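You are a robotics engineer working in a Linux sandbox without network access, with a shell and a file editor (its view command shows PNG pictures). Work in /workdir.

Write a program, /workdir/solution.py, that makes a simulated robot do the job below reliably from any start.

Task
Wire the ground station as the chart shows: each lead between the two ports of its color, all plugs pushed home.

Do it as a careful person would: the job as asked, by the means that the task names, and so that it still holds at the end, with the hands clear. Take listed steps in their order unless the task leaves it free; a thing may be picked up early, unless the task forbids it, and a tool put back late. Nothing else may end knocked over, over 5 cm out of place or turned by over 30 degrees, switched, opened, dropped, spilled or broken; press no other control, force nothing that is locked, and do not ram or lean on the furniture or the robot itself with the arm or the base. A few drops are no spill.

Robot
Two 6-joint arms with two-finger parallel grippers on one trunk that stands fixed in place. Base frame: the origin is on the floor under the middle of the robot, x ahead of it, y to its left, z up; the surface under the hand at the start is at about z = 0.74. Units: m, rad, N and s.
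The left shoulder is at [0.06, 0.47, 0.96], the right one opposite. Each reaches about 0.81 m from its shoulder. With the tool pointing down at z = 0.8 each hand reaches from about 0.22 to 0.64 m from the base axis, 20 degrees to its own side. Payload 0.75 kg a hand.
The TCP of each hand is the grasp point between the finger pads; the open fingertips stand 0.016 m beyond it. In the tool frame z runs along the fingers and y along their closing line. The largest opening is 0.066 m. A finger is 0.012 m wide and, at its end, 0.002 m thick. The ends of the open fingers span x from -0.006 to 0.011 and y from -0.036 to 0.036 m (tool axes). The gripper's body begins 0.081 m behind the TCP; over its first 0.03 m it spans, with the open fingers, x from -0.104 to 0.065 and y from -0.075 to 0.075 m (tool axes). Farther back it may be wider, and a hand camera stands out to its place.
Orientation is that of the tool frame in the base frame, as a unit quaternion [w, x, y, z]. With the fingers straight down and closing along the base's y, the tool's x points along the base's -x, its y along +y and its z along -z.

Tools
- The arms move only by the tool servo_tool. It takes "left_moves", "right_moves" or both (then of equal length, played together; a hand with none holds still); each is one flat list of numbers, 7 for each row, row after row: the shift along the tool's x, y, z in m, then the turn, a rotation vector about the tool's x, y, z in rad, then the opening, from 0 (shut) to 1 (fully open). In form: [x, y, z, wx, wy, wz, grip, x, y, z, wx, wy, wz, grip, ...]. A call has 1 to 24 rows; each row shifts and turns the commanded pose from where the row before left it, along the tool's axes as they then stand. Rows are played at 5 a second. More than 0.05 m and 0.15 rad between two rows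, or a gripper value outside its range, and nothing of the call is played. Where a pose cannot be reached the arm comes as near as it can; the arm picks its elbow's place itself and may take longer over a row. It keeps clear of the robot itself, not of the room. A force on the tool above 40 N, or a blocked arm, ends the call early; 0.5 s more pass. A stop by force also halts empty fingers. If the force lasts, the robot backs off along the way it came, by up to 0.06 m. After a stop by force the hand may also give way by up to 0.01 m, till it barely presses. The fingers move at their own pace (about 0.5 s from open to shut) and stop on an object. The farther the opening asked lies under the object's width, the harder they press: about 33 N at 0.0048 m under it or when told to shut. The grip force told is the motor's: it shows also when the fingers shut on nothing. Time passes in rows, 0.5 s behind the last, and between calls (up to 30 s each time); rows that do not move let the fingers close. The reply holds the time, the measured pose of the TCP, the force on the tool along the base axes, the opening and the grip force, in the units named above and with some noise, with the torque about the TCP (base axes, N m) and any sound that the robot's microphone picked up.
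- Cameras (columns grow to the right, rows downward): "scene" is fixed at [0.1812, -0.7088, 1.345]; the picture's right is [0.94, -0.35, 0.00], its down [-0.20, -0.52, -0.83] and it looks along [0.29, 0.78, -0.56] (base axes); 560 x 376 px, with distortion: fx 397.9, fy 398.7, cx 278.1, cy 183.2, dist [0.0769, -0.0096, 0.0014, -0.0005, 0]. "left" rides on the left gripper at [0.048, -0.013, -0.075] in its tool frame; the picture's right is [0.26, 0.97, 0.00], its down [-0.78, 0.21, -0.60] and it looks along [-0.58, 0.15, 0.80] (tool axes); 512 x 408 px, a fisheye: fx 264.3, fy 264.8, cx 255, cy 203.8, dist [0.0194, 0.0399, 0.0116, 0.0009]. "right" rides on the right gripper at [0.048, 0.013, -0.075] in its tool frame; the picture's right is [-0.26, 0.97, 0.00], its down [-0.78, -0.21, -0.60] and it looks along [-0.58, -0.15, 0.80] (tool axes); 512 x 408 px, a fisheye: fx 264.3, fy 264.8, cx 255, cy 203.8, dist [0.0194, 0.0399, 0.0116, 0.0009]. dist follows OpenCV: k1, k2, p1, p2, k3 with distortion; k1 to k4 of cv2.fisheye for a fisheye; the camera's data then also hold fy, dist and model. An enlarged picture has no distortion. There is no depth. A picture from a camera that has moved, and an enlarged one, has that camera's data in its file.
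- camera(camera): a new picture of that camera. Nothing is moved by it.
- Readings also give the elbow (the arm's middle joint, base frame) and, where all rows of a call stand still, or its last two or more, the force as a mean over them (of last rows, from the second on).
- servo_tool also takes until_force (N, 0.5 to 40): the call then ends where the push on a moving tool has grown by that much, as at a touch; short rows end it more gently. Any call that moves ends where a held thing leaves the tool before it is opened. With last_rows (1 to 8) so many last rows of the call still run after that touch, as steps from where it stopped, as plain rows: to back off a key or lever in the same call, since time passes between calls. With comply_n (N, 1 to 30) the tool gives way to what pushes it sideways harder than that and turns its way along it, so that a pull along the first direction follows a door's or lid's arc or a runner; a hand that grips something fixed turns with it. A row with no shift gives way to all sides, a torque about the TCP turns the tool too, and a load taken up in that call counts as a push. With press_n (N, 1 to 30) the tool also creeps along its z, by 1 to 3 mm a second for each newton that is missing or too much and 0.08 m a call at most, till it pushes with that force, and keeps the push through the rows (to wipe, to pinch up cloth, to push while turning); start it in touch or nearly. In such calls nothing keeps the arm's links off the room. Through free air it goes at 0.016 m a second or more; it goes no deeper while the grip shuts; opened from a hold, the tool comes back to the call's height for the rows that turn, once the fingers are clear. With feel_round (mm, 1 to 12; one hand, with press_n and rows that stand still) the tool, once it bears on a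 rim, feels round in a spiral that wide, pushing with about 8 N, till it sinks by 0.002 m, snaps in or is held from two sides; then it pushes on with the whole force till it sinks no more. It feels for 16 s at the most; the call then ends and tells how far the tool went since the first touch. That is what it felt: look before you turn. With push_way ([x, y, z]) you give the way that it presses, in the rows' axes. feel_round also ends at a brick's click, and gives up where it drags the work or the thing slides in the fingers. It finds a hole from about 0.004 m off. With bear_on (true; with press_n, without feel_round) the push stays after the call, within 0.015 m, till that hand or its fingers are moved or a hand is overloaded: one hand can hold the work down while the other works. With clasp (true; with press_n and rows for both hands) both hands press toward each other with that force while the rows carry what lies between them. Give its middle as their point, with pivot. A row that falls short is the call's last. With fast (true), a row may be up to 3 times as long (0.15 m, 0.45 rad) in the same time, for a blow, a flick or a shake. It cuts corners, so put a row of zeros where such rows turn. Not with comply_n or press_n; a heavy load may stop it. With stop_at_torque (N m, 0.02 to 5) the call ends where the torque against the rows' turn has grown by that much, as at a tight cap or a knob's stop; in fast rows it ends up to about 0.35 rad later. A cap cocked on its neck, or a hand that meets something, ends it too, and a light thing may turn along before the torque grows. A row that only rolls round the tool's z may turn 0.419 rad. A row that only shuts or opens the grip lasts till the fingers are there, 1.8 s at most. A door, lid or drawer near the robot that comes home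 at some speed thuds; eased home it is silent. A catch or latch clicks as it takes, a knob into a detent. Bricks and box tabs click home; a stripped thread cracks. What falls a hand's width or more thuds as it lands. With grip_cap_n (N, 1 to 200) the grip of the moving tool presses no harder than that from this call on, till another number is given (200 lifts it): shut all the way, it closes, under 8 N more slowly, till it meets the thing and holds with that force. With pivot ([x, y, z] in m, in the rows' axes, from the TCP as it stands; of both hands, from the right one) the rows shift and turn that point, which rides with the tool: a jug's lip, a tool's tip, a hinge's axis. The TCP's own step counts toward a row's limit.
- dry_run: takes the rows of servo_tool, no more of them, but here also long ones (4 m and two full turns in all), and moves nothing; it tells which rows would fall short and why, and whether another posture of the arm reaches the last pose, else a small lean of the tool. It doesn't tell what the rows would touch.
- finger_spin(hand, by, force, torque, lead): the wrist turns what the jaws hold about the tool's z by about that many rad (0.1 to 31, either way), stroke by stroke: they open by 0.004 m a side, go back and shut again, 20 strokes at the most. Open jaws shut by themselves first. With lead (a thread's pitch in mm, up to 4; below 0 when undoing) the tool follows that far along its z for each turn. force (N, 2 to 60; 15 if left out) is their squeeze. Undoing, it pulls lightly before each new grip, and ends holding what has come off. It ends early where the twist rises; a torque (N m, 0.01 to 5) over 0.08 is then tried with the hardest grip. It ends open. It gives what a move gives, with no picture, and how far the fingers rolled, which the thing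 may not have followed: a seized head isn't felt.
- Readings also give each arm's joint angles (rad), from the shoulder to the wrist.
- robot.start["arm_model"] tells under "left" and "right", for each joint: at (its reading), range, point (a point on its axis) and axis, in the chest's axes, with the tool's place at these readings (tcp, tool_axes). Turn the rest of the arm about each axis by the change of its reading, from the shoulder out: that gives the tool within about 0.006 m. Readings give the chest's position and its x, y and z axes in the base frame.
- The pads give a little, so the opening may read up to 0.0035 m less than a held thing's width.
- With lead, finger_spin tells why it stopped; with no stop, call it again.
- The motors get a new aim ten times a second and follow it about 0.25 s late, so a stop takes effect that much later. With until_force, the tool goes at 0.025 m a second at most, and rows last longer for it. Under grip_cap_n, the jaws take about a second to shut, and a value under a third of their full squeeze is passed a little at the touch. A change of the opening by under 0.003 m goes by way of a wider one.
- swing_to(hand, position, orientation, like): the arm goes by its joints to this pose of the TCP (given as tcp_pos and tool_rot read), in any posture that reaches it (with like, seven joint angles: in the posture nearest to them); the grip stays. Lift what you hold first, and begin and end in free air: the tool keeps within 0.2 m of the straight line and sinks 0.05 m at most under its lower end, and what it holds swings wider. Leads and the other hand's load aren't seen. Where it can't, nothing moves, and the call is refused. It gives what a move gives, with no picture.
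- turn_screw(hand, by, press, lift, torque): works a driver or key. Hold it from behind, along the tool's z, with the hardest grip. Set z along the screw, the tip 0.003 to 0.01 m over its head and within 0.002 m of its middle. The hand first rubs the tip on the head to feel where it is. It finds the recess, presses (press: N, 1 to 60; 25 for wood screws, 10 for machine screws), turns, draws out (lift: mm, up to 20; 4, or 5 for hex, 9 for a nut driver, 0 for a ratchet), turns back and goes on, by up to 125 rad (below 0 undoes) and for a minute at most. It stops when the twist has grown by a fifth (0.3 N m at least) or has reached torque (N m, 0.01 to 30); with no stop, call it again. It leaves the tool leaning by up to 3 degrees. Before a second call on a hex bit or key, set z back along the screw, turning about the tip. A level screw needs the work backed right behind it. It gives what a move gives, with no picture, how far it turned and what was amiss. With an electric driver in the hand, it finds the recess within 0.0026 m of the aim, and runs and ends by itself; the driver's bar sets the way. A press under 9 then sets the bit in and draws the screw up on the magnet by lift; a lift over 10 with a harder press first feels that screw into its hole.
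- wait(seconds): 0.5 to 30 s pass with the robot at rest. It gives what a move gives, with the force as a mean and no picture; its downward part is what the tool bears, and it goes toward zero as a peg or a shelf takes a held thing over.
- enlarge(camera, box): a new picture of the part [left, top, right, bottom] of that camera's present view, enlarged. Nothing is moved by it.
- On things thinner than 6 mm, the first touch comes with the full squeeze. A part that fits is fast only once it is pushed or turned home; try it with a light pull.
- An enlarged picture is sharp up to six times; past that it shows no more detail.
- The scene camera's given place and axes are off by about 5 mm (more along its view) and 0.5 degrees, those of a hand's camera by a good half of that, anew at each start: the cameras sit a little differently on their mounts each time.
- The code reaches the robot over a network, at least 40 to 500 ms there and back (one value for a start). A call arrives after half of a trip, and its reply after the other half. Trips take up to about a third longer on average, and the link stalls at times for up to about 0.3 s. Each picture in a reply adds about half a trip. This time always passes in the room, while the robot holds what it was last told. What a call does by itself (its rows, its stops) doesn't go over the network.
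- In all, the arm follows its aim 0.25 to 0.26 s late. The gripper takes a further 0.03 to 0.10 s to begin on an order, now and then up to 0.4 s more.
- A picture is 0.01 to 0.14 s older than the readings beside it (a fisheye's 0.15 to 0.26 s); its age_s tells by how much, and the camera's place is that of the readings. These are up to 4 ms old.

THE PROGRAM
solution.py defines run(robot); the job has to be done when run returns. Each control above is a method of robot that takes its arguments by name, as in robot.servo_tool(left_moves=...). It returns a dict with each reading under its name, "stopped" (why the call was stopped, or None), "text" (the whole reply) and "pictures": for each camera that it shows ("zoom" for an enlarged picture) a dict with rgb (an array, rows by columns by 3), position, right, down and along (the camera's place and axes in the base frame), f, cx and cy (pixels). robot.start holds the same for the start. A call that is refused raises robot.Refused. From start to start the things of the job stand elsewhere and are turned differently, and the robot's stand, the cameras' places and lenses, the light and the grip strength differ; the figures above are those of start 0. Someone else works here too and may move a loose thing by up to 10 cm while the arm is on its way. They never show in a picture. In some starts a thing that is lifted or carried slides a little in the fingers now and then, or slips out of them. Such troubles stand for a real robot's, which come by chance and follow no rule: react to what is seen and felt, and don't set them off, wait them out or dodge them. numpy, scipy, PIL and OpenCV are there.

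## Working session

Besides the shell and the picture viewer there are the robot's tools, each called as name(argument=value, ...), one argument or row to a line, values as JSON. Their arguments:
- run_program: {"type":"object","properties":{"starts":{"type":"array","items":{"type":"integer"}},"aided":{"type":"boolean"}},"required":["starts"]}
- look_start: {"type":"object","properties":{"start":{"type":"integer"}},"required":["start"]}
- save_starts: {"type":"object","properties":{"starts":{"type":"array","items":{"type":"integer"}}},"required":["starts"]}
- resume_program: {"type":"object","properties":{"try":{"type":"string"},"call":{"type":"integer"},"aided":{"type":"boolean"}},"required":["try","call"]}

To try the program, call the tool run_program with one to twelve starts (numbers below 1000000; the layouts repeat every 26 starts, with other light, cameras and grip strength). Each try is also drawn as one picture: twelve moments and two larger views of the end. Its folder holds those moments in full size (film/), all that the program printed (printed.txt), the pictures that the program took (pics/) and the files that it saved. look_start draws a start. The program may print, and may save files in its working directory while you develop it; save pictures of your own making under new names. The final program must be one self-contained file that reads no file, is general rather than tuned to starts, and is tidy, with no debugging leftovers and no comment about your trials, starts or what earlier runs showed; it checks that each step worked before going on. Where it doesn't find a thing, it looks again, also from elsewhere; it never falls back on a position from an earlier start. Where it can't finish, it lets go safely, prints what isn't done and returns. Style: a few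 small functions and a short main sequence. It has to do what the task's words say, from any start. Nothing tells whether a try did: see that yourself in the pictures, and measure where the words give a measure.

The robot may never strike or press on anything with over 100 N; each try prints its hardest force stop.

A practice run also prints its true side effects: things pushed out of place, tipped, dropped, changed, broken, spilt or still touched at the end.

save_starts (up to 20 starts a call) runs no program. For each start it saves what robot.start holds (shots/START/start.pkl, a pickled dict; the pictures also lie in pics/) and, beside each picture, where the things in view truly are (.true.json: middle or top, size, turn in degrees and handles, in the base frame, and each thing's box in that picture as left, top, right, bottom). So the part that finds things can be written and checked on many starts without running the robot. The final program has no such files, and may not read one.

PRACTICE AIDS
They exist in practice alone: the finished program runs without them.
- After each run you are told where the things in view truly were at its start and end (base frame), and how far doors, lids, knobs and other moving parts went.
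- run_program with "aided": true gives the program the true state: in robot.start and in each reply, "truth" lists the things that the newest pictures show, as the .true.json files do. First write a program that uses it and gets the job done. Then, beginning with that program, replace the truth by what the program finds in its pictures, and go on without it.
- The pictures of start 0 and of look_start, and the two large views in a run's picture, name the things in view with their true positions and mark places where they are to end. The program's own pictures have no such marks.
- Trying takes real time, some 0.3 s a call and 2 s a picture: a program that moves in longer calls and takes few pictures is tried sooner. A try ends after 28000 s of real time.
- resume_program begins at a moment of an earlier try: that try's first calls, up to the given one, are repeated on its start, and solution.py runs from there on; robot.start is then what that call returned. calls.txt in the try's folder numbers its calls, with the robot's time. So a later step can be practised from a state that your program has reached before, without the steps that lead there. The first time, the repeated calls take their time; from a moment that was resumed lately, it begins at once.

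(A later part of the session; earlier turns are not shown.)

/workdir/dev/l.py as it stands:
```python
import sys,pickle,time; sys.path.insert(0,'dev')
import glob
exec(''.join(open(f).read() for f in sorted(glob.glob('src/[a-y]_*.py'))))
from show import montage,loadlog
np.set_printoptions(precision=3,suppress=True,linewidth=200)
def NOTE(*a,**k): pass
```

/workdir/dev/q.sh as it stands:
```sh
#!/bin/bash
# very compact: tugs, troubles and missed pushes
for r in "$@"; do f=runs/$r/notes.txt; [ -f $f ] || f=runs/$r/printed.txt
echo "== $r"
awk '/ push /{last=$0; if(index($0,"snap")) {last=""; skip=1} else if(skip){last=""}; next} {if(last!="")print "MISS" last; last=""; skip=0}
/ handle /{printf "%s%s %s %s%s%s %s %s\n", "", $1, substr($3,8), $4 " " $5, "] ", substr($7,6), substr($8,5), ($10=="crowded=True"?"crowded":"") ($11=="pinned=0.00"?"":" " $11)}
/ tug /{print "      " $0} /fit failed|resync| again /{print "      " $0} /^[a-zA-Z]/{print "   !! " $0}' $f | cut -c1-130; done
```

run_program(
  starts=[74,48,49,45,25,38,50,37,18,10,7,9],
  aided=true,
)

```text
start 74: the program ran to its end; ended at 1053 s after 1117 calls; force stops 0; side effects: none; picture: runs/025_start74/film.png
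truly, at the start (base frame, m): red lead middle [0.426, -0.017, 0.744]; red plug middle [0.487, 0.221, 0.746], turned 168.0 degrees; red plug middle [0.381, -0.257, 0.746], turned 175.0 degrees; blue lead middle [0.35, 0.109, 0.743]; blue plug middle [0.301, 0.349, 0.746], turned -172.0 degrees; blue plug middle [0.389, -0.134, 0.746], turned -174.0 degrees; yellow lead middle [0.437, 0.014, 0.743]; yellow plug middle [0.439, 0.262, 0.746], turned 177.0 degrees; yellow plug middle [0.443, -0.233, 0.746], turned 178.0 degrees; green lead middle [0.331, 0.175, 0.743]; green plug middle [0.33, 0.423, 0.746], turned -178.0 degrees; green plug middle [0.344, -0.073, 0.746], turned -172.0 degrees; blue stick end middle [0.395, 0.465, 0.759], turned -90.0 degrees; blue stick end middle [0.445, 0.465, 0.759], turned -90.0 degrees; peg block middle [0.42, 0.465, 0.747], turned -90.0 degrees; stick gimbal middle [0.38, 0.535, 0.762], turned -90.0 degrees
truly, at the end (base frame, m): red lead middle [0.422, 0.186, 0.759]; red plug middle [0.517, 0.32, 0.78], turned 93.0 degrees; red plug middle [0.517, 0.165, 0.78], turned -89.0 degrees; blue lead middle [0.408, -0.025, 0.755]; blue plug middle [0.517, 0.105, 0.78], turned 90.0 degrees; blue plug middle [0.517, -0.16, 0.78], turned -89.0 degrees; yellow lead middle [0.401, 0.137, 0.755]; yellow plug middle [0.519, 0.26, 0.78], turned 91.0 degrees; yellow plug middle [0.519, 0.01, 0.78], turned -88.0 degrees; green lead middle [0.392, -0.129, 0.759]; green plug middle [0.519, -0.05, 0.78], turned 87.0 degrees; green plug middle [0.519, -0.22, 0.78], turned -89.0 degrees; blue stick end middle [0.395, 0.465, 0.759], turned -90.0 degrees; peg block middle [0.42, 0.465, 0.747], turned -90.0 degrees; blue stick end middle [0.445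, 0.465, 0.759], turned -90.0 degrees; stick gimbal middle [0.38, 0.535, 0.762], turned -90.0 degrees
All eight plugs are home.

start 48: the program ran to its end; ended at 1433 s after 1180 calls; force stops 0; side effects: none; picture: runs/025_start48/film.png
truly, at the start (base frame, m): red lead middle [0.426, -0.017, 0.744]; red plug middle [0.488, 0.221, 0.746], turned 168.0 degrees; red plug middle [0.381, -0.257, 0.746], turned 175.0 degrees; blue lead middle [0.35, 0.108, 0.743]; blue plug middle [0.301, 0.349, 0.746], turned -172.0 degrees; blue plug middle [0.389, -0.134, 0.746], turned -174.0 degrees; yellow lead middle [0.437, 0.013, 0.743]; yellow plug middle [0.439, 0.262, 0.746], turned 177.0 degrees; yellow plug middle [0.443, -0.233, 0.746], turned 178.0 degrees; green lead middle [0.331, 0.175, 0.743]; green plug middle [0.331, 0.423, 0.746], turned -178.0 degrees; green plug middle [0.344, -0.073, 0.746], turned -172.0 degrees; blue stick end middle [0.395, 0.465, 0.759], turned -90.0 degrees; blue stick end middle [0.445, 0.465, 0.759], turned -90.0 degrees; peg block middle [0.42, 0.465, 0.747], turned -90.0 degrees; stick gimbal middle [0.38, 0.535, 0.762], turned -90.0 degrees
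truly, at the end (base frame, m): red lead middle [0.393, 0.23, 0.758]; red plug middle [0.517, 0.32, 0.78], turned 87.0 degrees; red plug middle [0.517, 0.165, 0.78], turned -91.0 degrees; blue lead middle [0.406, -0.017, 0.757]; blue plug middle [0.517, 0.105, 0.78], turned 90.0 degrees; blue plug middle [0.517, -0.16, 0.78], turned -90.0 degrees; yellow lead middle [0.404, 0.118, 0.755]; yellow plug middle [0.519, 0.26, 0.78], turned 93.0 degrees; yellow plug middle [0.519, 0.01, 0.78], turned -84.0 degrees; green lead middle [0.392, -0.146, 0.759]; green plug middle [0.519, -0.05, 0.78], turned 87.0 degrees; green plug middle [0.519, -0.22, 0.78], turned -89.0 degrees; blue stick end middle [0.395, 0.465, 0.759], turned -90.0 degrees; peg block middle [0.42, 0.465, 0.747], turned -90.0 degrees; blue stick end middle [0.445, 0.465, 0.759], turned -90.0 degrees; stick gimbal middle [0.38, 0.535, 0.762], turned -90.0 degrees
All eight plugs are home.

start 49: the program ran to its end; ended at 1943 s after 1922 calls; force stops 0; side effects: none; picture: runs/025_start49/film.png
truly, at the start (base frame, m): red lead middle [0.371, 0.013, 0.743]; red plug middle [0.389, 0.26, 0.746], turned 176.0 degrees; red plug middle [0.353, -0.234, 0.746], turned 176.0 degrees; blue lead middle [0.41, 0.064, 0.743]; blue plug middle [0.425, 0.311, 0.746], turned 177.0 degrees; blue plug middle [0.398, -0.183, 0.746], turned 177.0 degrees; yellow lead middle [0.47, -0.028, 0.743]; yellow plug middle [0.444, 0.22, 0.746], turned -174.0 degrees; yellow plug middle [0.494, -0.277, 0.746], turned -174.0 degrees; green lead middle [0.309, 0.071, 0.743]; green plug middle [0.352, 0.318, 0.746], turned 170.0 degrees; green plug middle [0.265, -0.175, 0.746], turned 170.0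 degrees; blue stick end middle [0.395, 0.415, 0.759], turned -90.0 degrees; blue stick end middle [0.445, 0.415, 0.759], turned -90.0 degrees; peg block middle [0.42, 0.415, 0.747], turned -90.0 degrees; wiring chart middle [0.697, 0.064, 0.923], turned -83.0 degrees
truly, at the end (base frame, m): red lead middle [0.392, 0.183, 0.758]; red plug middle [0.517, 0.27, 0.78], turned 91.0 degrees; red plug middle [0.517, 0.115, 0.78], turned -89.0 degrees; blue lead middle [0.413, -0.054, 0.756]; blue plug middle [0.516, 0.056, 0.779], turned 95.0 degrees; blue plug middle [0.516, -0.21, 0.779], turned -85.0 degrees; yellow lead middle [0.381, 0.046, 0.754]; yellow plug middle [0.519, 0.21, 0.78], turned 91.0 degrees; yellow plug middle [0.418, -0.163, 0.746], turned -136.0 degrees; green lead middle [0.362, -0.16, 0.75]; green plug middle [0.32, 0.066, 0.746], turned -171.0 degrees; green plug middle [0.519, -0.27, 0.78], turned -90.0 degrees; blue stick end middle [0.395, 0.415, 0.759], turned -90.0 degrees; peg block middle [0.42, 0.415, 0.747], turned -90.0 degrees; blue stick end middle [0.445, 0.415, 0.759], turned -90.0 degrees; stick gimbal middle [0.38, 0.485, 0.762], turned -90.0 degrees
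Not pushed home: RECORDER IN, RECORDER OUT

start 45: the program ran to its end; ended at 935 s after 952 calls; force stops 0; side effects: none; picture: runs/025_start45/film.png
truly, at the start (base frame, m): red lead middle [0.452, 0.066, 0.743]; red plug middle [0.418, 0.311, 0.746], turned -172.0 degrees; red plug middle [0.487, -0.179, 0.746], turned -172.0 degrees; blue lead middle [0.325, 0.032, 0.743]; blue plug middle [0.295, 0.274, 0.746], turned -170.0 degrees; blue plug middle [0.332, -0.212, 0.746], turned -175.0 degrees; yellow lead middle [0.384, 0.081, 0.743]; yellow plug middle [0.336, 0.326, 0.746], turned -169.0 degrees; yellow plug middle [0.43, -0.165, 0.746], turned -169.0 degrees; green lead middle [0.331, 0.008, 0.744]; green plug middle [0.261, 0.244, 0.746], turned -169.0 degrees; green plug middle [0.378, -0.232, 0.746], turned 179.0 degrees
truly, at the end (base frame, m): red lead middle [0.398, 0.168, 0.758]; red plug middle [0.517, 0.27, 0.78], turned 88.0 degrees; red plug middle [0.517, 0.115, 0.78], turned -91.0 degrees; blue lead middle [0.405, -0.076, 0.759]; blue plug middle [0.517, 0.055, 0.78], turned 89.0 degrees; blue plug middle [0.517, -0.21, 0.78], turned -91.0 degrees; yellow lead middle [0.399, 0.085, 0.759]; yellow plug middle [0.519, 0.21, 0.78], turned 91.0 degrees; green lead middle [0.393, -0.188, 0.756]; green plug middle [0.519, -0.1, 0.78], turned 86.0 degrees; green plug middle [0.519, -0.27, 0.78], turned -89.0 degrees; blue stick end middle [0.395, 0.415, 0.759], turned -90.0 degrees; peg block middle [0.42, 0.415, 0.747], turned -90.0 degrees; blue stick end middle [0.445, 0.415, 0.759], turned -90.0 degrees; stick gimbal middle [0.38, 0.485, 0.762], turned -90.0 degrees; stick gimbal middle [0.465, 0.485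, 0.762], turned -90.0 degrees
All eight plugs are home.

start 25: the program ran to its end; ended at 1686 s after 1351 calls; force stops 0; side effects: none; picture: runs/025_start25/film.png
truly, at the start (base frame, m): red lead middle [0.35, 0.121, 0.743]; red plug middle [0.308, 0.365, 0.746], turned -169.0 degrees; red plug middle [0.398, -0.12, 0.746], turned -174.0 degrees; blue lead middle [0.379, 0.131, 0.744]; blue plug middle [0.44, 0.371, 0.746], turned 168.0 degrees; blue plug middle [0.333, -0.11, 0.746], turned 175.0 degrees; yellow lead middle [0.396, 0.006, 0.743]; yellow plug middle [0.456, 0.246, 0.746], turned 169.0 degrees; yellow plug middle [0.366, -0.239, 0.746], turned -174.0 degrees; green lead middle [0.237, 0.007, 0.743]; green plug middle [0.242, 0.257, 0.746], turned 179.0 degrees; green plug middle [0.233, -0.243, 0.746], turned 179.0 degrees; blue stick end middle [0.395, 0.465, 0.759], turned -90.0 degrees; blue stick end middle [0.445, 0.465, 0.759], turned -90.0 degrees; peg block middle [0.42, 0.465, 0.747], turned -90.0 degrees; wiring chart middle [0.714, 0.087, 0.923], turned -102.0 degrees
truly, at the end (base frame, m): red lead middle [0.403, 0.155, 0.752]; red plug middle [0.516, 0.32, 0.78], turned 92.0 degrees; red plug middle [0.406, -0.082, 0.746], turned -178.0 degrees; blue lead middle [0.408, 0.016, 0.753]; blue plug middle [0.401, 0.257, 0.746], turned 169.0 degrees; blue plug middle [0.517, -0.16, 0.78], turned -89.0 degrees; yellow lead middle [0.421, 0.112, 0.761]; yellow plug middle [0.519, 0.26, 0.78], turned 91.0 degrees; yellow plug middle [0.519, 0.01, 0.78], turned -92.0 degrees; green lead middle [0.392, -0.133, 0.758]; green plug middle [0.519, -0.05, 0.78], turned 90.0 degrees; green plug middle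 [0.519, -0.22, 0.78], turned -90.0 degrees; blue stick end middle [0.395, 0.465, 0.759], turned -90.0 degrees; peg block middle [0.42, 0.465, 0.747], turned -90.0 degrees; blue stick end middle [0.445, 0.465, 0.759], turned -90.0 degrees; stick gimbal middle [0.38, 0.535, 0.762], turned -90.0 degrees
Not pushed home: POWER A, POWER B

start 38: the program ran to its end; ended at 2055 s after 1952 calls; force stops 0; side effects: none; picture: runs/025_start38/film.png
truly, at the start (base frame, m): red lead middle [0.433, 0.111, 0.743]; red plug middle [0.374, 0.352, 0.746], turned -172.0 degrees; red plug middle [0.507, -0.127, 0.746], turned -165.0 degrees; blue lead middle [0.386, -0.001, 0.743]; blue plug middle [0.46, 0.219, 0.746], turned 136.0 degrees; blue plug middle [0.36, -0.244, 0.746], turned 166.0 degrees; yellow lead middle [0.429, 0.023, 0.743]; yellow plug middle [0.405, 0.27, 0.746], turned 167.0 degrees; yellow plug middle [0.465, -0.224, 0.746], turned -173.0 degrees; green lead middle [0.315, -0.009, 0.743]; green plug middle [0.343, 0.24, 0.746], turned 174.0 degrees; green plug middle [0.287, -0.257, 0.746], turned 174.0 degrees; blue stick end middle [0.395, 0.415, 0.759], turned -90.0 degrees; blue stick end middle [0.445, 0.415, 0.759], turned -90.0 degrees; peg block middle [0.42, 0.415, 0.747], turned -90.0 degrees; wiring chart middle [0.727, 0.095, 0.923], turned -91.0 degrees
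truly, at the end (base frame, m): red lead middle [0.403, 0.229, 0.763]; red plug middle [0.517, 0.27, 0.78], turned 93.0 degrees; red plug middle [0.517, 0.115, 0.78], turned -91.0 degrees; blue lead middle [0.412, -0.06, 0.755]; blue plug middle [0.517, 0.055, 0.78], turned 92.0 degrees; blue plug middle [0.517, -0.21, 0.78], turned -88.0 degrees; yellow lead middle [0.422, 0.041, 0.764]; yellow plug middle [0.519, 0.21, 0.78], turned 92.0 degrees; yellow plug middle [0.519, -0.04, 0.78], turned -89.0 degrees; green lead middle [0.395, -0.162, 0.757]; green plug middle [0.519, -0.1, 0.78], turned 90.0 degrees; green plug middle [0.518, -0.27, 0.78], turned -90.0 degrees; blue stick end middle [0.395, 0.415, 0.759], turned -90.0 degrees; peg block middle [0.42, 0.415, 0.747], turned -90.0 degrees; blue stick end middle [0.445, 0.415, 0.759], turned -90.0 degrees; stick gimbal middle [0.38, 0.485, 0.762], turned -90.0 degrees
All eight plugs are home.

start 50: the program ran to its end; ended at 933 s after 996 calls; force stops 0; side effects: none; picture: runs/025_start50/film.png
truly, at the start (base frame, m): red lead middle [0.35, 0.098, 0.743]; red plug middle [0.303, 0.341, 0.746], turned -169.0 degrees; red plug middle [0.396, -0.146, 0.746], turned -169.0 degrees; blue lead middle [0.301, -0.065, 0.743]; blue plug middle [0.325, 0.181, 0.746], turned 175.0 degrees; blue plug middle [0.28, -0.312, 0.746], turned 175.0 degrees; yellow lead middle [0.473, 0.05, 0.743]; yellow plug middle [0.495, 0.299, 0.746], turned 175.0 degrees; yellow plug middle [0.448, -0.198, 0.746], turned 175.0 degrees; green lead middle [0.245, 0.007, 0.743]; green plug middle [0.247, 0.257, 0.746], turned 180.0 degrees; green plug middle [0.243, -0.243, 0.746], turned 180.0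 degrees; blue stick end middle [0.395, 0.415, 0.759], turned -90.0 degrees; blue stick end middle [0.445, 0.415, 0.759], turned -90.0 degrees; peg block middle [0.42, 0.415, 0.747], turned -90.0 degrees
truly, at the end (base frame, m): red lead middle [0.392, 0.186, 0.759]; red plug middle [0.517, 0.27, 0.78], turned 88.0 degrees; red plug middle [0.517, 0.115, 0.78], turned -92.0 degrees; blue lead middle [0.405, -0.076, 0.758]; blue plug middle [0.517, 0.055, 0.78], turned 89.0 degrees; blue plug middle [0.517, -0.21, 0.78], turned -90.0 degrees; yellow lead middle [0.4, 0.08, 0.757]; yellow plug middle [0.519, 0.21, 0.78], turned 91.0 degrees; yellow plug middle [0.519, -0.04, 0.78], turned -89.0 degrees; green lead middle [0.392, -0.183, 0.758]; green plug middle [0.519, -0.1, 0.78], turned 86.0 degrees; green plug middle [0.519, -0.27, 0.78], turned -89.0 degrees; blue stick end middle [0.395, 0.415, 0.759], turned -90.0 degrees; peg block middle [0.42, 0.415, 0.747], turned -90.0 degrees; blue stick end middle [0.445, 0.415, 0.759], turned -90.0 degrees; stick gimbal middle [0.38, 0.485, 0.762], turned -90.0 degrees
All eight plugs are home.

start 37: the program ran to its end; ended at 1408 s after 1246 calls; force stops 0; side effects: none; picture: runs/025_start37/film.png
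truly, at the start (base frame, m): red lead middle [0.366, 0.033, 0.744]; red plug middle [0.369, 0.281, 0.746], turned -180.0 degrees; red plug middle [0.377, -0.214, 0.746], turned -177.0 degrees; blue lead middle [0.366, 0.103, 0.743]; blue plug middle [0.34, 0.349, 0.746], turned -177.0 degrees; blue plug middle [0.392, -0.144, 0.746], turned -174.0 degrees; yellow lead middle [0.474, 0.074, 0.743]; yellow plug middle [0.5, 0.323, 0.746], turned 174.0 degrees; yellow plug middle [0.446, -0.174, 0.746], turned 174.0 degrees; green lead middle [0.3, -0.05, 0.743]; green plug middle [0.274, 0.199, 0.746], turned -174.0 degrees; green plug middle [0.325, -0.298, 0.746], turned -174.0 degrees; blue stick end middle [0.395, 0.415, 0.759], turned -90.0 degrees; blue stick end middle [0.445, 0.415, 0.759], turned -90.0 degrees; peg block middle [0.42, 0.415, 0.747], turned -90.0 degrees; wiring chart middle [0.73, 0.114, 0.923], turned -83.0 degrees
truly, at the end (base frame, m): red lead middle [0.393, 0.185, 0.759]; red plug middle [0.517, 0.27, 0.78], turned 87.0 degrees; red plug middle [0.517, 0.115, 0.78], turned -92.0 degrees; blue lead middle [0.404, -0.075, 0.755]; blue plug middle [0.516, 0.055, 0.779], turned 96.0 degrees; blue plug middle [0.517, -0.21, 0.78], turned -89.0 degrees; yellow lead middle [0.399, 0.086, 0.758]; yellow plug middle [0.519, 0.21, 0.78], turned 91.0 degrees; yellow plug middle [0.519, -0.04, 0.78], turned -89.0 degrees; green lead middle [0.392, -0.183, 0.758]; green plug middle [0.519, -0.1, 0.78], turned 90.0 degrees; green plug middle [0.519, -0.27, 0.78], turned -90.0 degrees; blue stick end middle [0.395, 0.415, 0.759], turned -90.0 degrees; peg block middle [0.42, 0.415, 0.747], turned -90.0 degrees; blue stick end middle [0.445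, 0.415, 0.759], turned -90.0 degrees; stick gimbal middle [0.38, 0.485, 0.762], turned -90.0 degrees
All eight plugs are home.

start 18: the program ran to its end; ended at 1267 s after 1316 calls; force stops 0; side effects: none; picture: runs/025_start18/film.png
truly, at the start (base frame, m): red lead middle [0.447, -0.027, 0.744]; red plug middle [0.49, 0.216, 0.746], turned 166.0 degrees; red plug middle [0.445, -0.273, 0.746], turned -172.0 degrees; blue lead middle [0.411, -0.128, 0.744]; blue plug middle [0.467, 0.109, 0.746], turned 165.0 degrees; blue plug middle [0.351, -0.363, 0.746], turned 171.0 degrees; yellow lead middle [0.393, -0.04, 0.744]; yellow plug middle [0.321, 0.198, 0.746], turned -167.0 degrees; yellow plug middle [0.461, -0.277, 0.746], turned -172.0 degrees; green lead middle [0.226, -0.118, 0.743]; green plug middle [0.227, 0.133, 0.746], turned 180.0 degrees; green plug middle [0.225, -0.367, 0.746], turned 180.0 degrees; blue stick end middle [0.395, 0.315, 0.759], turned -90.0 degrees; blue stick end middle [0.445, 0.315, 0.759], turned -90.0 degrees; peg block middle [0.42, 0.315, 0.747], turned -90.0 degrees; stick gimbal middle [0.38, 0.385, 0.762], turned -90.0 degrees
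truly, at the end (base frame, m): red lead middle [0.401, 0.057, 0.76]; red plug middle [0.517, 0.17, 0.78], turned 91.0 degrees; red plug middle [0.517, 0.015, 0.78], turned -93.0 degrees; blue lead middle [0.409, -0.163, 0.756]; blue plug middle [0.516, -0.044, 0.78], turned 87.0 degrees; blue plug middle [0.517, -0.31, 0.78], turned -91.0 degrees; yellow lead middle [0.402, -0.006, 0.759]; yellow plug middle [0.519, 0.11, 0.78], turned 91.0 degrees; green lead middle [0.392, -0.285, 0.76]; green plug middle [0.519, -0.2, 0.78], turned 90.0 degrees; green plug middle [0.519, -0.37, 0.78], turned 90.0 degrees; blue stick end middle [0.395, 0.315, 0.759], turned -90.0 degrees; stick gimbal middle [0.38, 0.385, 0.762], turned -90.0 degrees; peg block middle [0.42, 0.315, 0.747], turned -90.0 degrees; blue stick end middle [0.445, 0.315, 0.759], turned -90.0 degrees; lithium cell middle [0.285, 0.478, 0.757], turned -90.0 degrees
All eight plugs are home.

start 10: the program ran to its end; ended at 1692 s after 1399 calls; force stops 0; side effects: none; picture: runs/025_start10/film.png
truly, at the start (base frame, m): red lead middle [0.493, 0.016, 0.743]; red plug middle [0.522, 0.262, 0.746], turned 173.0 degrees; red plug middle [0.464, -0.23, 0.746], turned 173.0 degrees; blue lead middle [0.385, 0.132, 0.743]; blue plug middle [0.439, 0.373, 0.746], turned 168.0 degrees; blue plug middle [0.333, -0.111, 0.746], turned 168.0 degrees; yellow lead middle [0.389, 0.112, 0.744]; yellow plug middle [0.348, 0.358, 0.746], turned -171.0 degrees; yellow plug middle [0.427, -0.135, 0.746], turned -171.0 degrees; green lead middle [0.247, 0.003, 0.743]; green plug middle [0.249, 0.253, 0.746], turned 180.0 degrees; green plug middle [0.245, -0.247, 0.746], turned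 180.0 degrees; wiring chart middle [0.73, 0.095, 0.923], turned -97.0 degrees
truly, at the end (base frame, m): red lead middle [0.39, 0.251, 0.764]; red plug middle [0.517, 0.32, 0.78], turned 91.0 degrees; red plug middle [0.516, 0.165, 0.78], turned -91.0 degrees; blue lead middle [0.415, -0.041, 0.754]; blue plug middle [0.517, 0.105, 0.78], turned 88.0 degrees; blue plug middle [0.517, -0.16, 0.78], turned -89.0 degrees; yellow lead middle [0.399, 0.138, 0.758]; yellow plug middle [0.519, 0.26, 0.78], turned 92.0 degrees; yellow plug middle [0.519, 0.01, 0.78], turned -88.0 degrees; green lead middle [0.392, -0.132, 0.758]; green plug middle [0.519, -0.05, 0.78], turned 89.0 degrees; green plug middle [0.519, -0.22, 0.78], turned -90.0 degrees; blue stick end middle [0.395, 0.465, 0.759], turned -90.0 degrees; peg block middle [0.42, 0.465, 0.747], turned -90.0 degrees; blue stick end middle [0.445, 0.465, 0.759], turned -90.0 degrees; stick gimbal middle [0.38, 0.535, 0.762], turned -90.0 degrees
All eight plugs are home.

start 7: the program ran to its end; ended at 1587 s after 1540 calls; force stops 0; side effects: none; picture: runs/025_start7/film.png
truly, at the start (base frame, m): red lead middle [0.454, 0.036, 0.743]; red plug middle [0.491, 0.275, 0.746], turned -175.0 degrees; red plug middle [0.394, -0.201, 0.746], turned 173.0 degrees; blue lead middle [0.379, 0.113, 0.743]; blue plug middle [0.345, 0.359, 0.746], turned -173.0 degrees; blue plug middle [0.419, -0.132, 0.746], turned -172.0 degrees; yellow lead middle [0.456, -0.026, 0.744]; yellow plug middle [0.415, 0.22, 0.746], turned -170.0 degrees; yellow plug middle [0.487, -0.274, 0.746], turned -171.0 degrees; green lead middle [0.273, 0.095, 0.743]; green plug middle [0.272, 0.345,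 0.746], turned -180.0 degrees; green plug middle [0.274, -0.155, 0.746], turned -180.0 degrees; blue stick end middle [0.395, 0.415, 0.759], turned -90.0 degrees; blue stick end middle [0.445, 0.415, 0.759], turned -90.0 degrees; peg block middle [0.42, 0.415, 0.747], turned -90.0 degrees; wiring chart middle [0.713, 0.037, 0.923], turned -95.0 degrees
truly, at the end (base frame, m): red lead middle [0.414, 0.157, 0.758]; red plug middle [0.517, 0.27, 0.78], turned 89.0 degrees; red plug middle [0.517, 0.114, 0.78], turned -88.0 degrees; blue lead middle [0.416, -0.078, 0.753]; blue plug middle [0.517, 0.055, 0.78], turned 90.0 degrees; blue plug middle [0.517, -0.21, 0.78], turned -89.0 degrees; yellow lead middle [0.431, 0.087, 0.758]; yellow plug middle [0.519, 0.21, 0.78], turned 92.0 degrees; yellow plug middle [0.519, -0.04, 0.78], turned -89.0 degrees; green lead middle [0.392, -0.184, 0.759]; green plug middle [0.519, -0.1, 0.78], turned 88.0 degrees; green plug middle [0.519, -0.27, 0.78], turned -90.0 degrees; blue stick end middle [0.395, 0.415, 0.759], turned -90.0 degrees; peg block middle [0.42, 0.415, 0.747], turned -90.0 degrees; blue stick end middle [0.445, 0.415, 0.759], turned -90.0 degrees; stick gimbal middle [0.38, 0.485, 0.762], turned -90.0 degrees
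All eight plugs are home.

start 9: the program ran to its end; ended at 914 s after 901 calls; force stops 0; side effects: none; picture: runs/025_start9/film.png
truly, at the start (base frame, m): red lead middle [0.403, 0.082, 0.744]; red plug middle [0.364, 0.327, 0.746], turned -173.0 degrees; red plug middle [0.468, -0.157, 0.746], turned -161.0 degrees; blue lead middle [0.258, 0.094, 0.743]; blue plug middle [0.236, 0.34, 0.746], turned -178.0 degrees; blue plug middle [0.281, -0.152, 0.746], turned -178.0 degrees; yellow lead middle [0.443, 0.028, 0.743]; yellow plug middle [0.49, 0.273, 0.746], turned 171.0 degrees; yellow plug middle [0.395, -0.218, 0.746], turned 175.0 degrees; green lead middle [0.248, 0.01, 0.744]; green plug middle [0.284, 0.254, 0.746], turned 166.0 degrees; green plug middle [0.251, -0.237, 0.746], turned -175.0 degrees; blue stick end middle [0.395, 0.415, 0.759], turned -90.0 degrees; blue stick end middle [0.445, 0.415, 0.759], turned -90.0 degrees; peg block middle [0.42, 0.415, 0.747], turned -90.0 degrees; stick gimbal middle [0.38, 0.485, 0.762], turned -90.0 degrees
truly, at the end (base frame, m): red lead middle [0.391, 0.189, 0.759]; red plug middle [0.516, 0.27, 0.78], turned 87.0 degrees; red plug middle [0.517, 0.115, 0.78], turned -90.0 degrees; blue lead middle [0.418, -0.103, 0.757]; blue plug middle [0.517, 0.055, 0.78], turned 90.0 degrees; blue plug middle [0.517, -0.21, 0.78], turned -90.0 degrees; yellow lead middle [0.401, 0.084, 0.755]; yellow plug middle [0.519, 0.21, 0.78], turned 91.0 degrees; yellow plug middle [0.519, -0.04, 0.78], turned -90.0 degrees; green lead middle [0.411, -0.174, 0.757]; green plug middle [0.519, -0.1, 0.78], turned 93.0 degrees; green plug middle [0.519, -0.27, 0.78], turned -89.0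 degrees; blue stick end middle [0.395, 0.415, 0.759], turned -90.0 degrees; peg block middle [0.42, 0.415, 0.747], turned -90.0 degrees; blue stick end middle [0.445, 0.415, 0.759], turned -90.0 degrees; stick gimbal middle [0.38, 0.485, 0.762], turned -90.0 degrees
All eight plugs are home.
```

```bash
cd /workdir && dev/q.sh 025_start49 025_start25 025_start38
```

```text
== 025_start49
101 yellow at=[0.419 0.220] RECEIVERAV left 
   !! the yellow plug sits badly in the fingers
163 blue at=[0.383 -0.176] MONITORDC right 
243 yellow at=[0.405 0.198] RECEIVERAV left crowded pinned=0.02
       243 tug arm=right at=[0.334 0.042 0.746] angles=[72.8 0.0 30.0] end=[0.390 -0.040 0.747] room=26.00
300 yellow at=[0.378 0.149] RECEIVERAV left crowded pinned=0.02
       300 tug arm=right at=[0.364 -0.013 0.746] angles=[74.9 0.0 30.0] end=[0.360 -0.080 0.747] room=26.00
356 yellow at=[0.377 0.114] RECEIVERAV left crowded pinned=0.01
       356 tug arm=right at=[0.340 -0.018 0.746] angles=[-50.9 0.0 30.0] end=[0.330 -0.080 0.747] room=26.00
   !! the yellow lead did not lie to hand where it had been seen
395 yellow at=[0.377 0.114] RECEIVERAV left crowded pinned=0.01
       395 tug arm=right at=[0.358 -0.117 0.746] angles=[-50.1 0.0 30.0] end=[0.300 -0.160 0.747] room=16.00
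   !! the yellow lead did not lie to hand where it had been seen
434 yellow at=[0.378 0.113] RECEIVERAV left crowded pinned=0.02
       434 tug arm=right at=[0.337 -0.049 0.746] angles=[-72.1 0.0 30.0] end=[0.300 -0.120 0.747] room=16.00
   !! the yellow lead did not lie to hand where it had been seen
476 yellow at=[0.500 -0.308] RECORDERIN None 
       476 tug arm=left at=[0.337 -0.032 0.746] angles=[-92.0 0.0 30.0] end=[0.300 0.040 0.747] room=26.00
   !! from close by, the cable did not lie to hand
518 yellow at=[0.378 0.114] RECEIVERAV left crowded pinned=0.01
       518 tug arm=right at=[0.340 -0.024 0.746] angles=[-53.2 0.0 30.0] end=[0.330 -0.080 0.747] room=26.00
   !! the yellow lead did not lie to hand where it had been seen
557 yellow at=[0.501 -0.308] RECORDERIN None 
       557 tug arm=right at=[0.388 -0.153 0.746] angles=[-24.8 0.0 30.0] end=[0.300 0.040 0.747] room=16.00
   !! the yellow lead did not lie to hand where it had been seen
596 yellow at=[0.378 0.114] RECEIVERAV left crowded pinned=0.01
678 blue at=[0.449 0.231] POWERB None 
       678 tug arm=left at=[0.422 0.138 0.746] angles=[-122.1 0.0 30.0] end=[0.390 0.040 0.746] room=26.00
       719 again w=10.70
MISS 727 push err=[7.8 0.0 -0.8] push=17.50 F[-27.2 9.8 6.0] w11.0  true [0.519, 0.21, 0.779] 105.0 93
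       755 again w=11.00
MISS 764 push err=[9.8 0.4 -0.4] push=17.50 F[-27.6 -7.9 8.9] w11.0  true [0.517, -0.211, 0.779] -83.0 93
797 yellow at=[0.479 -0.180] RECORDERIN None crowded
       797 tug arm=right at=[0.446 -0.137 0.746] angles=[83.4 0.0 30.0] end=[0.390 -0.120 0.747] room=26.00
869 blue at=[0.418 0.162] POWERB left crowded
951 yellow at=[0.415 -0.169] RECORDERIN right crowded
   !! the yellow lead did not lie to hand where it had been seen
1003 yellow at=[0.415 -0.169] RECORDERIN right crowded
   !! the yellow lead did not lie to hand where it had been seen
1055 yellow at=[0.415 -0.169] RECORDERIN right crowded
      1055 tug arm=left at=[0.380 -0.116 0.746] angles=[-53.2 0.0 30.0] end=[0.360 -0.040 0.746] room=16.00
   !! the yellow lead did not lie to hand where it had been seen
1107 red at=[0.365 0.256] RECEIVERDC left 
1189 yellow at=[0.415 -0.169] RECORDERIN right crowded
   !! the yellow lead did not lie to hand where it had been seen
1246 red at=[0.328 -0.133] POWERA left 
1329 green at=[0.250 -0.161] MONITORAV None 
      1329 tug arm=right at=[0.257 -0.115 0.746] angles=[-91.6 0.0 30.0] end=[0.330 -0.080 0.746] room=26.00
      1383 again w=11.00
MISS1391 push err=[7.2 0.2 -1.3] push=17.50 F[-28.9 9.0 7.5] w11.0  true [0.519, 0.21, 0.779] 99.0 92
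1442 green at=[0.306 -0.159] MONITORAV right 
1525 yellow at=[0.415 -0.170] RECORDERIN right crowded
      1531   fit failed q=0.50
   !! from close by, the yellow plug did not lie to hand
      1552 again w=11.00
MISS1560 push err=[6.6 -0.2 -1.1] push=17.50 F[-31.6 8.9 4.2] w11.0  true [0.519, 0.21, 0.78] 97.0 91
1616 yellow at=[0.416 -0.171] RECORDERIN right crowded
      1616 tug arm=left at=[0.355 0.092 0.746] angles=[43.0 0.0 30.0] end=[0.330 0.160 0.746] room=16.00
1711 yellow at=[0.394 -0.132] RECORDERIN right crowded
   !! the yellow plug sits badly in the fingers
      1759 again w=10.70
MISS1767 push err=[6.9 0.1 -1.1] push=17.50 F[-28.5 8.6 4.8] w10.7  true [0.519, 0.21, 0.779] 99.0 92
1823 green at=[0.293 0.140] RECORDEROUT right crowded pinned=0.02
      1823 tug arm=right at=[0.384 -0.169 0.746] angles=[112.3 0.0 30.0] end=[0.390 -0.240 0.746] room=26.00
   !! Not pushed home: RECORDER IN, RECORDER OUT
== 025_start25
101 yellow at=[0.447 0.253] RECEIVERAV left 
180 blue at=[0.343 -0.119] MONITORDC right 
257 red at=[0.307 0.376] RECEIVERDC left 
334 yellow at=[0.377 -0.178] RECORDERIN right 
411 green at=[0.237 -0.253] MONITORAV None 
       411 tug arm=right at=[0.240 -0.201 0.746] angles=[115.6 -0.0 30.0] end=[0.300 -0.160 0.746] room=26.00
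491 green at=[0.339 -0.213] MONITORAV right 
571 green at=[0.247 0.166] RECORDEROUT None 
       571 tug arm=left at=[0.259 0.121 0.746] angles=[100.6 0.0 30.0] end=[0.330 0.080 0.746] room=26.00
654 green at=[0.324 0.122] RECORDEROUT right 
759 red at=[0.416 -0.096] POWERA None crowded pinned=0.03
       807 tug arm=right at=[0.397 0.075 0.747] angles=[103.2 0.0 30.0] end=[0.300 0.040 0.746] room=16.00
   !! the blue lead did not lie to hand where it had been seen
898 red at=[0.416 -0.096] POWERA left crowded pinned=0.03
       946 tug arm=right at=[0.397 0.074 0.746] angles=[104.0 0.0 30.0] end=[0.300 0.040 0.746] room=16.00
   !! the blue lead did not lie to hand where it had been seen
1037 red at=[0.416 -0.096] POWERA None crowded pinned=0.03
      1085 tug arm=right at=[0.397 0.076 0.746] angles=[102.5 0.0 30.0] end=[0.300 -0.000 0.747] room=16.00
   !! the blue lead did not lie to hand where it had been seen
      1224 tug arm=right at=[0.395 0.085 0.747] angles=[104.2 0.0 30.0] end=[0.300 0.040 0.746] room=16.00
   !! the blue lead did not lie to hand where it had been seen
   !! Not pushed home: POWER A, POWER B
== 025_start38
101 red at=[0.367 0.351] RECEIVERDC left 
179 red at=[0.520 -0.132] POWERA None 
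       179 tug arm=right at=[0.496 -0.093 0.746] angles=[-42.0 0.0 30.0] end=[0.360 -0.040 0.747] room=26.00
241 red at=[0.389 -0.082] POWERA left crowded
   !! the red plug sits badly in the fingers
303 blue at=[0.360 -0.199] MONITORDC right 
380 red at=[0.386 -0.095] POWERA left crowded
       380 tug arm=right at=[0.361 -0.057 0.746] angles=[-61.3 0.0 30.0] end=[0.300 -0.040 0.746] room=16.00
448 blue at=[0.432 0.198] POWERB left 
528 yellow at=[0.428 0.279] RECEIVERAV left crowded
       528 tug arm=left at=[0.357 0.168 0.746] angles=[48.5 0.0 30.0] end=[0.300 0.120 0.746] room=26.00
   !! the yellow lead did not lie to hand where it had been seen
580 yellow at=[0.381 -0.140] RECORDERIN right 
MISS 625 push err=[12.8 0.6 -0.9] push=17.50 F[-22.2 -7.2 -1.6] w10.8  true [0.516, -0.04, 0.78] -91.0 90
MISS 647 push err=[13.3 0.5 -0.9] push=17.50 F[-22.5 -11.1 -6.1] w10.8  true [0.516, -0.04, 0.78] -93.0 89
MISS 669 push err=[13.6 0.4 0.7] push=17.50 F[-23.5 -9.4 5.2] w10.8  true [0.517, -0.04, 0.78] -87.0 91
MISS 684 push err=[2.6 1.9 -0.8] push=7.50 F[-11.4 -4.5 1.4] w10.8  true [0.506, -0.038, 0.783] -93.0 89
MISS 705 push err=[14.3 -1.3 -1.5] push=17.50 F[-25.5 -12.7 7.0] w11.0  true [0.517, -0.04, 0.78] -88.0 90
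MISS 727 push err=[12.9 1.4 -0.7] push=17.50 F[-16.0 -5.1 -5.8] w10.8  true [0.516, -0.04, 0.78] -92.0 89
   !! the yellow plug did not snap into RECORDER IN
779 yellow at=[0.431 -0.059] RECORDERIN right 
MISS 824 push err=[13.2 0.1 -1.2] push=17.50 F[-25.9 -12.8 5.6] w11.0  true [0.517, -0.041, 0.78] -89.0 90
MISS 846 push err=[14.1 0.3 -1.8] push=17.50 F[-24.7 -13.2 0.0] w11.0  true [0.517, -0.04, 0.78] -88.0 90
MISS 861 push err=[1.8 1.8 -0.8] push=7.50 F[-8.2 -3.1 -2.3] w10.8  true [0.505, -0.038, 0.778] -97.0 88
MISS 877 push err=[2.2 0.4 0.4] push=7.50 F[-14.0 -4.9 1.9] w10.8  true [0.506, -0.04, 0.783] -97.0 88
MISS 892 push err=[2.1 0.9 -2.1] push=7.50 F[-9.0 -3.9 -4.6] w10.8  true [0.505, -0.037, 0.779] -95.0 89
MISS 913 push err=[13.6 2.0 -1.2] push=17.50 F[-26.0 -11.8 5.2] w10.8  true [0.517, -0.04, 0.78] -91.0 90
   !! the yellow plug did not snap into RECORDER IN
965 yellow at=[0.433 0.278] RECEIVERAV left crowded
       965 tug arm=left at=[0.336 0.163 0.746] angles=[48.9 0.0 30.0] end=[0.330 0.080 0.746] room=16.00
1038 yellow at=[0.411 0.223] RECEIVERAV left crowded
      1038 tug arm=right at=[0.389 -0.068 0.746] angles=[8.5 0.0 30.0] end=[0.300 -0.120 0.747] room=26.00
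1110 yellow at=[0.414 0.223] RECEIVERAV left crowded
1188 green at=[0.291 -0.248] MONITORAV right 
1269 red at=[0.276 -0.105] POWERA left  pinned=0.14
      1269 tug arm=left at=[0.359 0.162 0.746] angles=[54.3 0.0 30.0] end=[0.360 0.240 0.746] room=26.00
1353 red at=[0.298 -0.047] POWERA left crowded pinned=0.15
      1353 tug arm=left at=[0.298 0.164 0.746] angles=[-106.4 -0.0 30.0] end=[0.420 0.280 0.746] room=26.00
1437 yellow at=[0.345 -0.101] RECORDERIN right 
      1437 tug arm=left at=[0.327 -0.058 0.746] angles=[-72.3 0.0 30.0] end=[0.420 -0.000 0.746] room=26.00
1522 yellow at=[0.442 -0.049] RECORDERIN left 
1603 red at=[0.312 0.048] POWERA left  pinned=0.04
      1603 tug arm=left at=[0.332 0.179 0.746] angles=[-93.9 0.0 30.0] end=[0.300 0.280 0.746] room=26.00
1691 green at=[0.388 0.161] RECORDEROUT None crowded
      1691 tug arm=right at=[0.391 0.112 0.746] angles=[83.0 0.0 30.0] end=[0.390 0.040 0.746] room=26.00
1777 green at=[0.395 0.086] RECORDEROUT right 
1854 red at=[0.346 0.141] POWERA left 
   !! All eight plugs are home.
```

```bash
cd /workdir && python3 dev/w1.py 025_start49 0 1120 3 640; sed -n '/^ 101 handle/,/^ 163 handle/p' runs/025_start49/notes.txt | cut -c1-200
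```

```text
 101 handle colour=yellow at=[0.419 0.220 0.747] port=RECEIVERAV arm=left bold=False crowded=False pinned=0.00
 107   fit q=0.82 tool=[7.4 -10.7 -28.8] yaw_pitch=[0.9 -0.8] w=26.00 true=([0.444, 0.22, 0.746], -174.0, 90)
 111   fit q=0.84 tool=[-1.4 -1.6 -14.5] yaw_pitch=[-0.5 -0.8] w=26.00 true=([0.444, 0.22, 0.746], -174.0, 90)
 117   down at=[-1.9 -0.1 3.8] turn=[-0.2 0.0 -0.1] F=[-1.3 2.0 0.6]
 118   down at=[-1.8 -0.4 2.6] turn=[-0.2 0.0 -0.1] F=[-3.3 2.0 3.5]
 119   down at=[-1.8 -0.5 2.5] turn=[-0.2 0.0 -0.1] F=[-4.4 3.8 5.4]
 120   down at=[-1.9 -0.5 2.5] turn=[-0.0 0.0 -0.1] F=[-5.5 3.7 8.1]
 123  shut at=[-2.3 -0.7 2.6] slant=-10.00 w=11.00
 126   fit q=0.75 tool=[6.5 0.1 -3.3] yaw_pitch=[1.7 0.8] w=11.00 true=([0.443, 0.214, 0.776], -177.0, 93)
 133   fit q=0.76 tool=[7.4 0.7 -3.2] yaw_pitch=[1.3 0.2] w=11.00 true=([0.493, 0.207, 0.778], 101.0, 93)
the yellow plug sits badly in the fingers
 163 handle colour=blue at=[0.383 -0.176 0.746] port=MONITORDC arm=right bold=False crowded=False pinned=0.00
```

View /workdir/v/g.png

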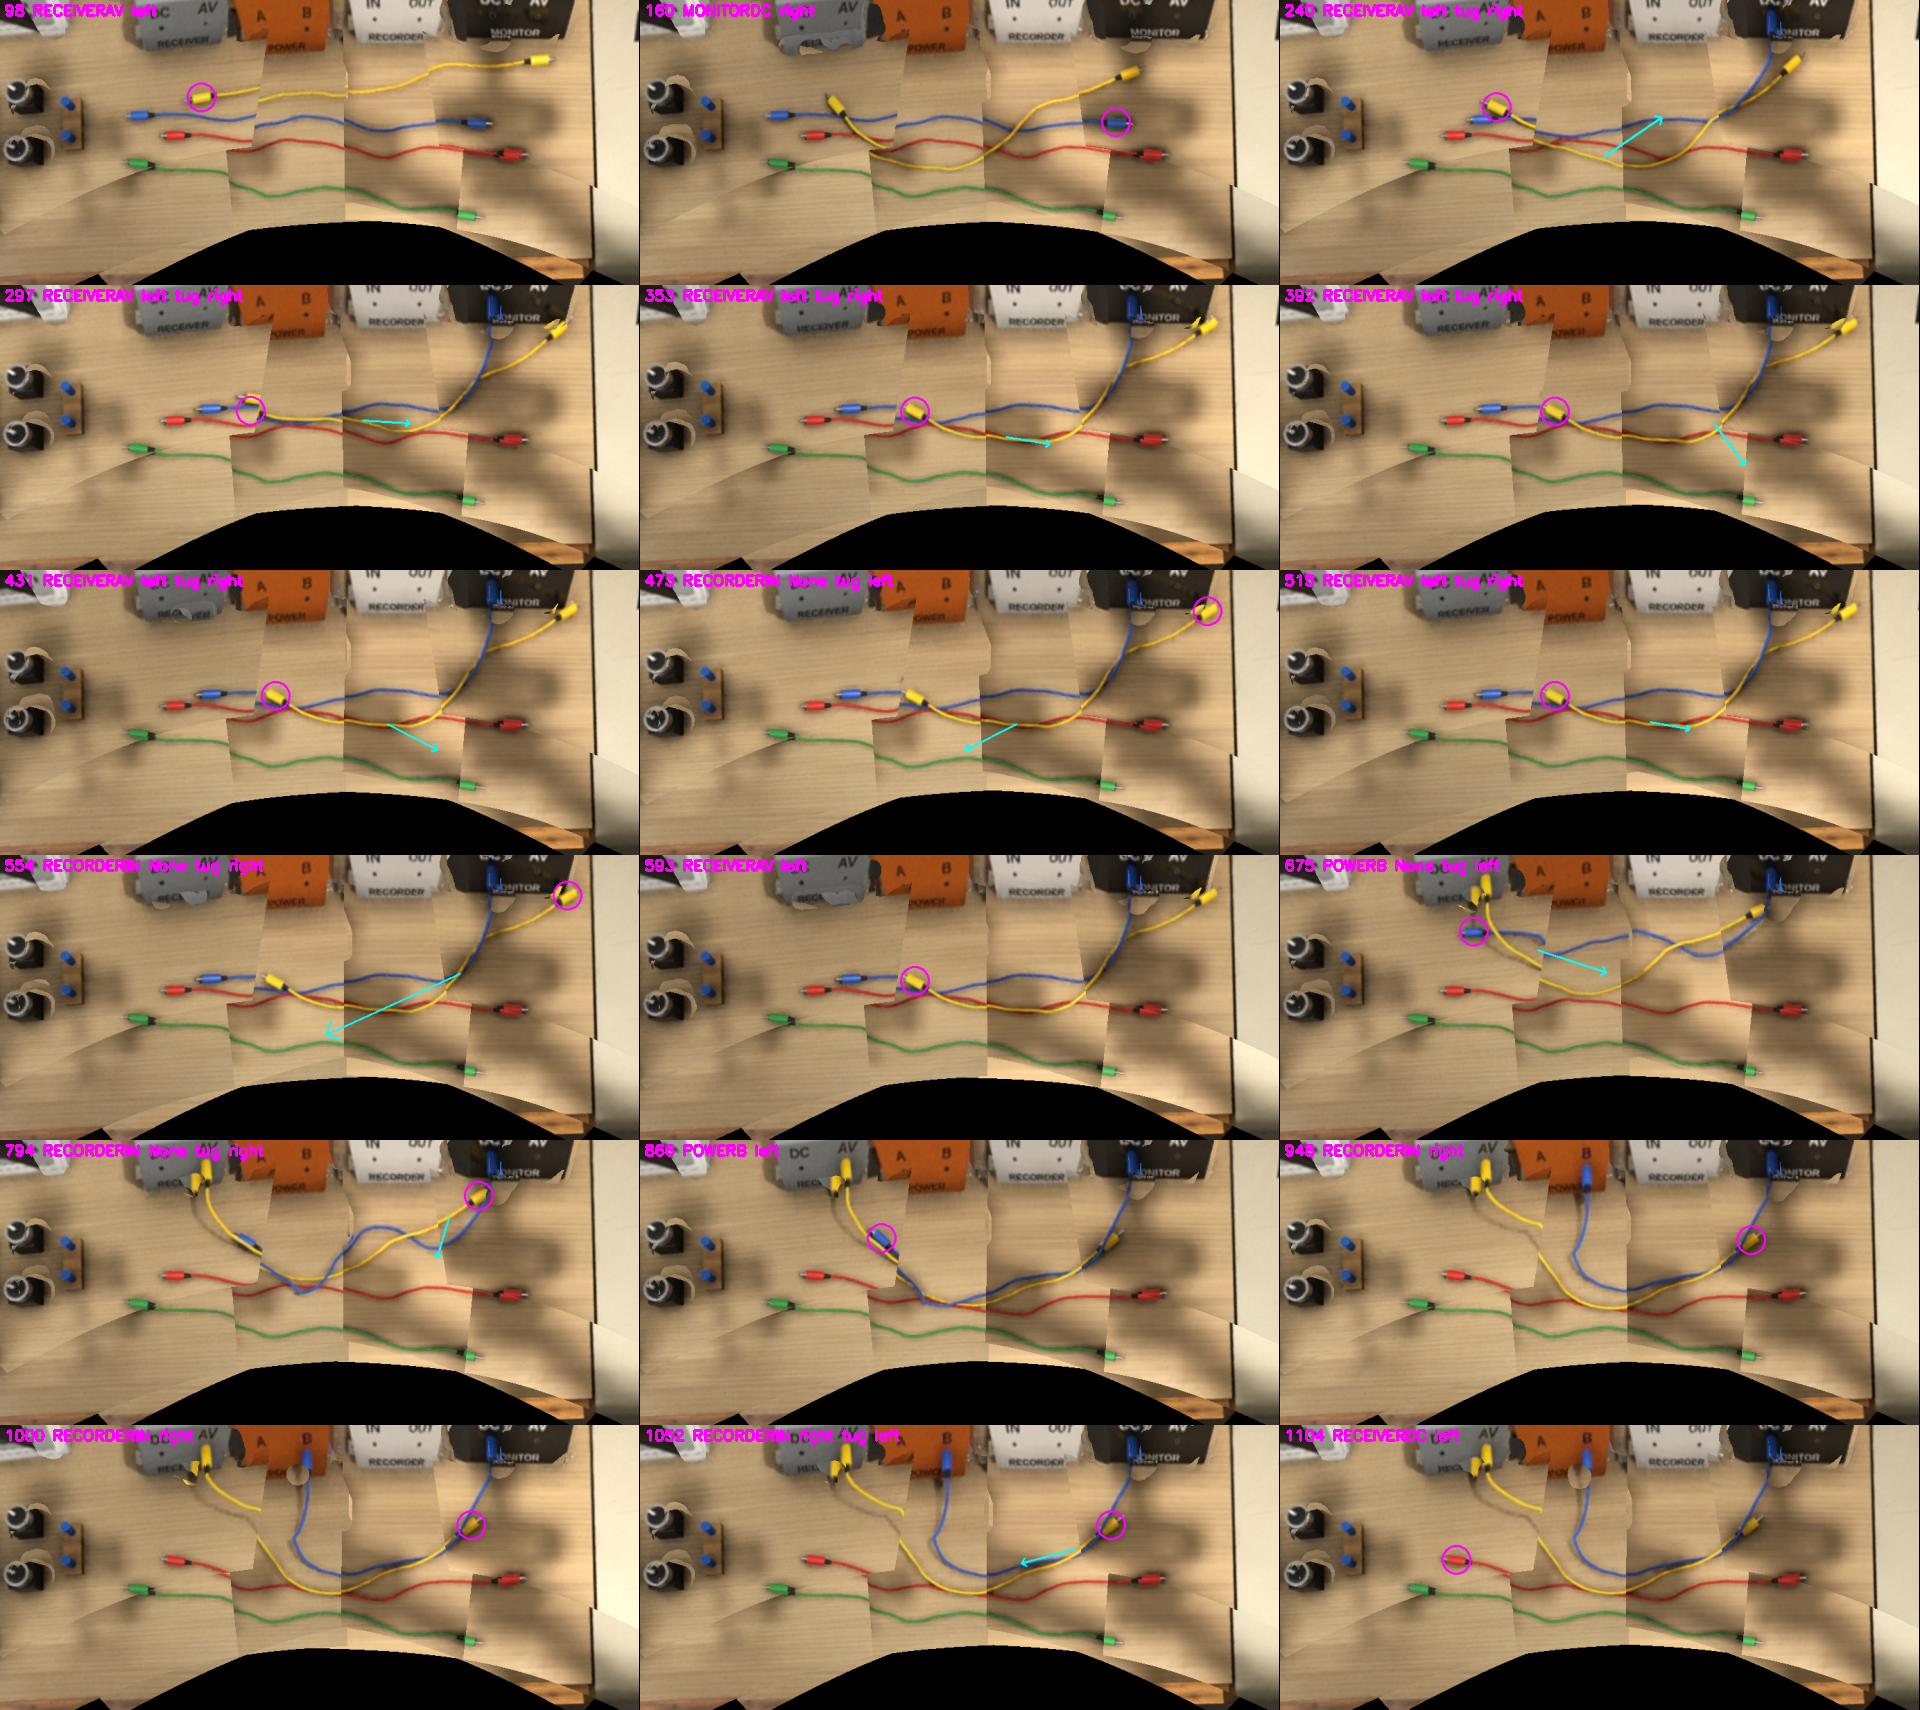

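```bash
cd /workdir && python3 dev/w1.py 025_start25 0 950 3 640; cp v/g.png v/g1.png; python3 dev/w1.py 025_start38 0 1450 3 640; grep -n "handle\|plan" runs/025_start25/notes.txt | sed -n '1,40p' | cut -c1-150
```

```text
10: 101 handle colour=yellow at=[0.447 0.253 0.747] port=RECEIVERAV arm=left bold=False crowded=False pinned=0.00
35: 180 handle colour=blue at=[0.343 -0.119 0.746] port=MONITORDC arm=right bold=False crowded=False pinned=0.00
59: 257 handle colour=red at=[0.307 0.376 0.746] port=RECEIVERDC arm=left bold=False crowded=False pinned=0.00
84: 334 handle colour=yellow at=[0.377 -0.178 0.746] port=RECORDERIN arm=right bold=False crowded=False pinned=0.00
109: 411 handle colour=green at=[0.237 -0.253 0.746] port=MONITORAV arm=None bold=False crowded=False pinned=0.00
110: 411 plan cost=0.18 n=640
131: 491 handle colour=green at=[0.339 -0.213 0.746] port=MONITORAV arm=right bold=False crowded=False pinned=0.00
156: 571 handle colour=green at=[0.247 0.166 0.746] port=RECORDEROUT arm=None bold=False crowded=False pinned=0.00
157: 571 plan cost=0.16 n=941
178: 654 handle colour=green at=[0.324 0.122 0.746] port=RECORDEROUT arm=right bold=False crowded=False pinned=0.00
205: 759 handle colour=red at=[0.416 -0.096 0.746] port=POWERA arm=None bold=False crowded=True pinned=0.03
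206: 759 plan cost=inf n=0
207: 807 plan cost=0.37 n=61
228: 898 handle colour=red at=[0.416 -0.096 0.746] port=POWERA arm=left bold=False crowded=True pinned=0.03
229: 898 plan cost=inf n=0
230: 946 plan cost=0.67 n=61
251:1037 handle colour=red at=[0.416 -0.096 0.746] port=POWERA arm=None bold=False crowded=True pinned=0.03
252:1037 plan cost=inf n=0
253:1085 plan cost=0.99 n=61
274:1224 plan cost=1.26 n=61
```

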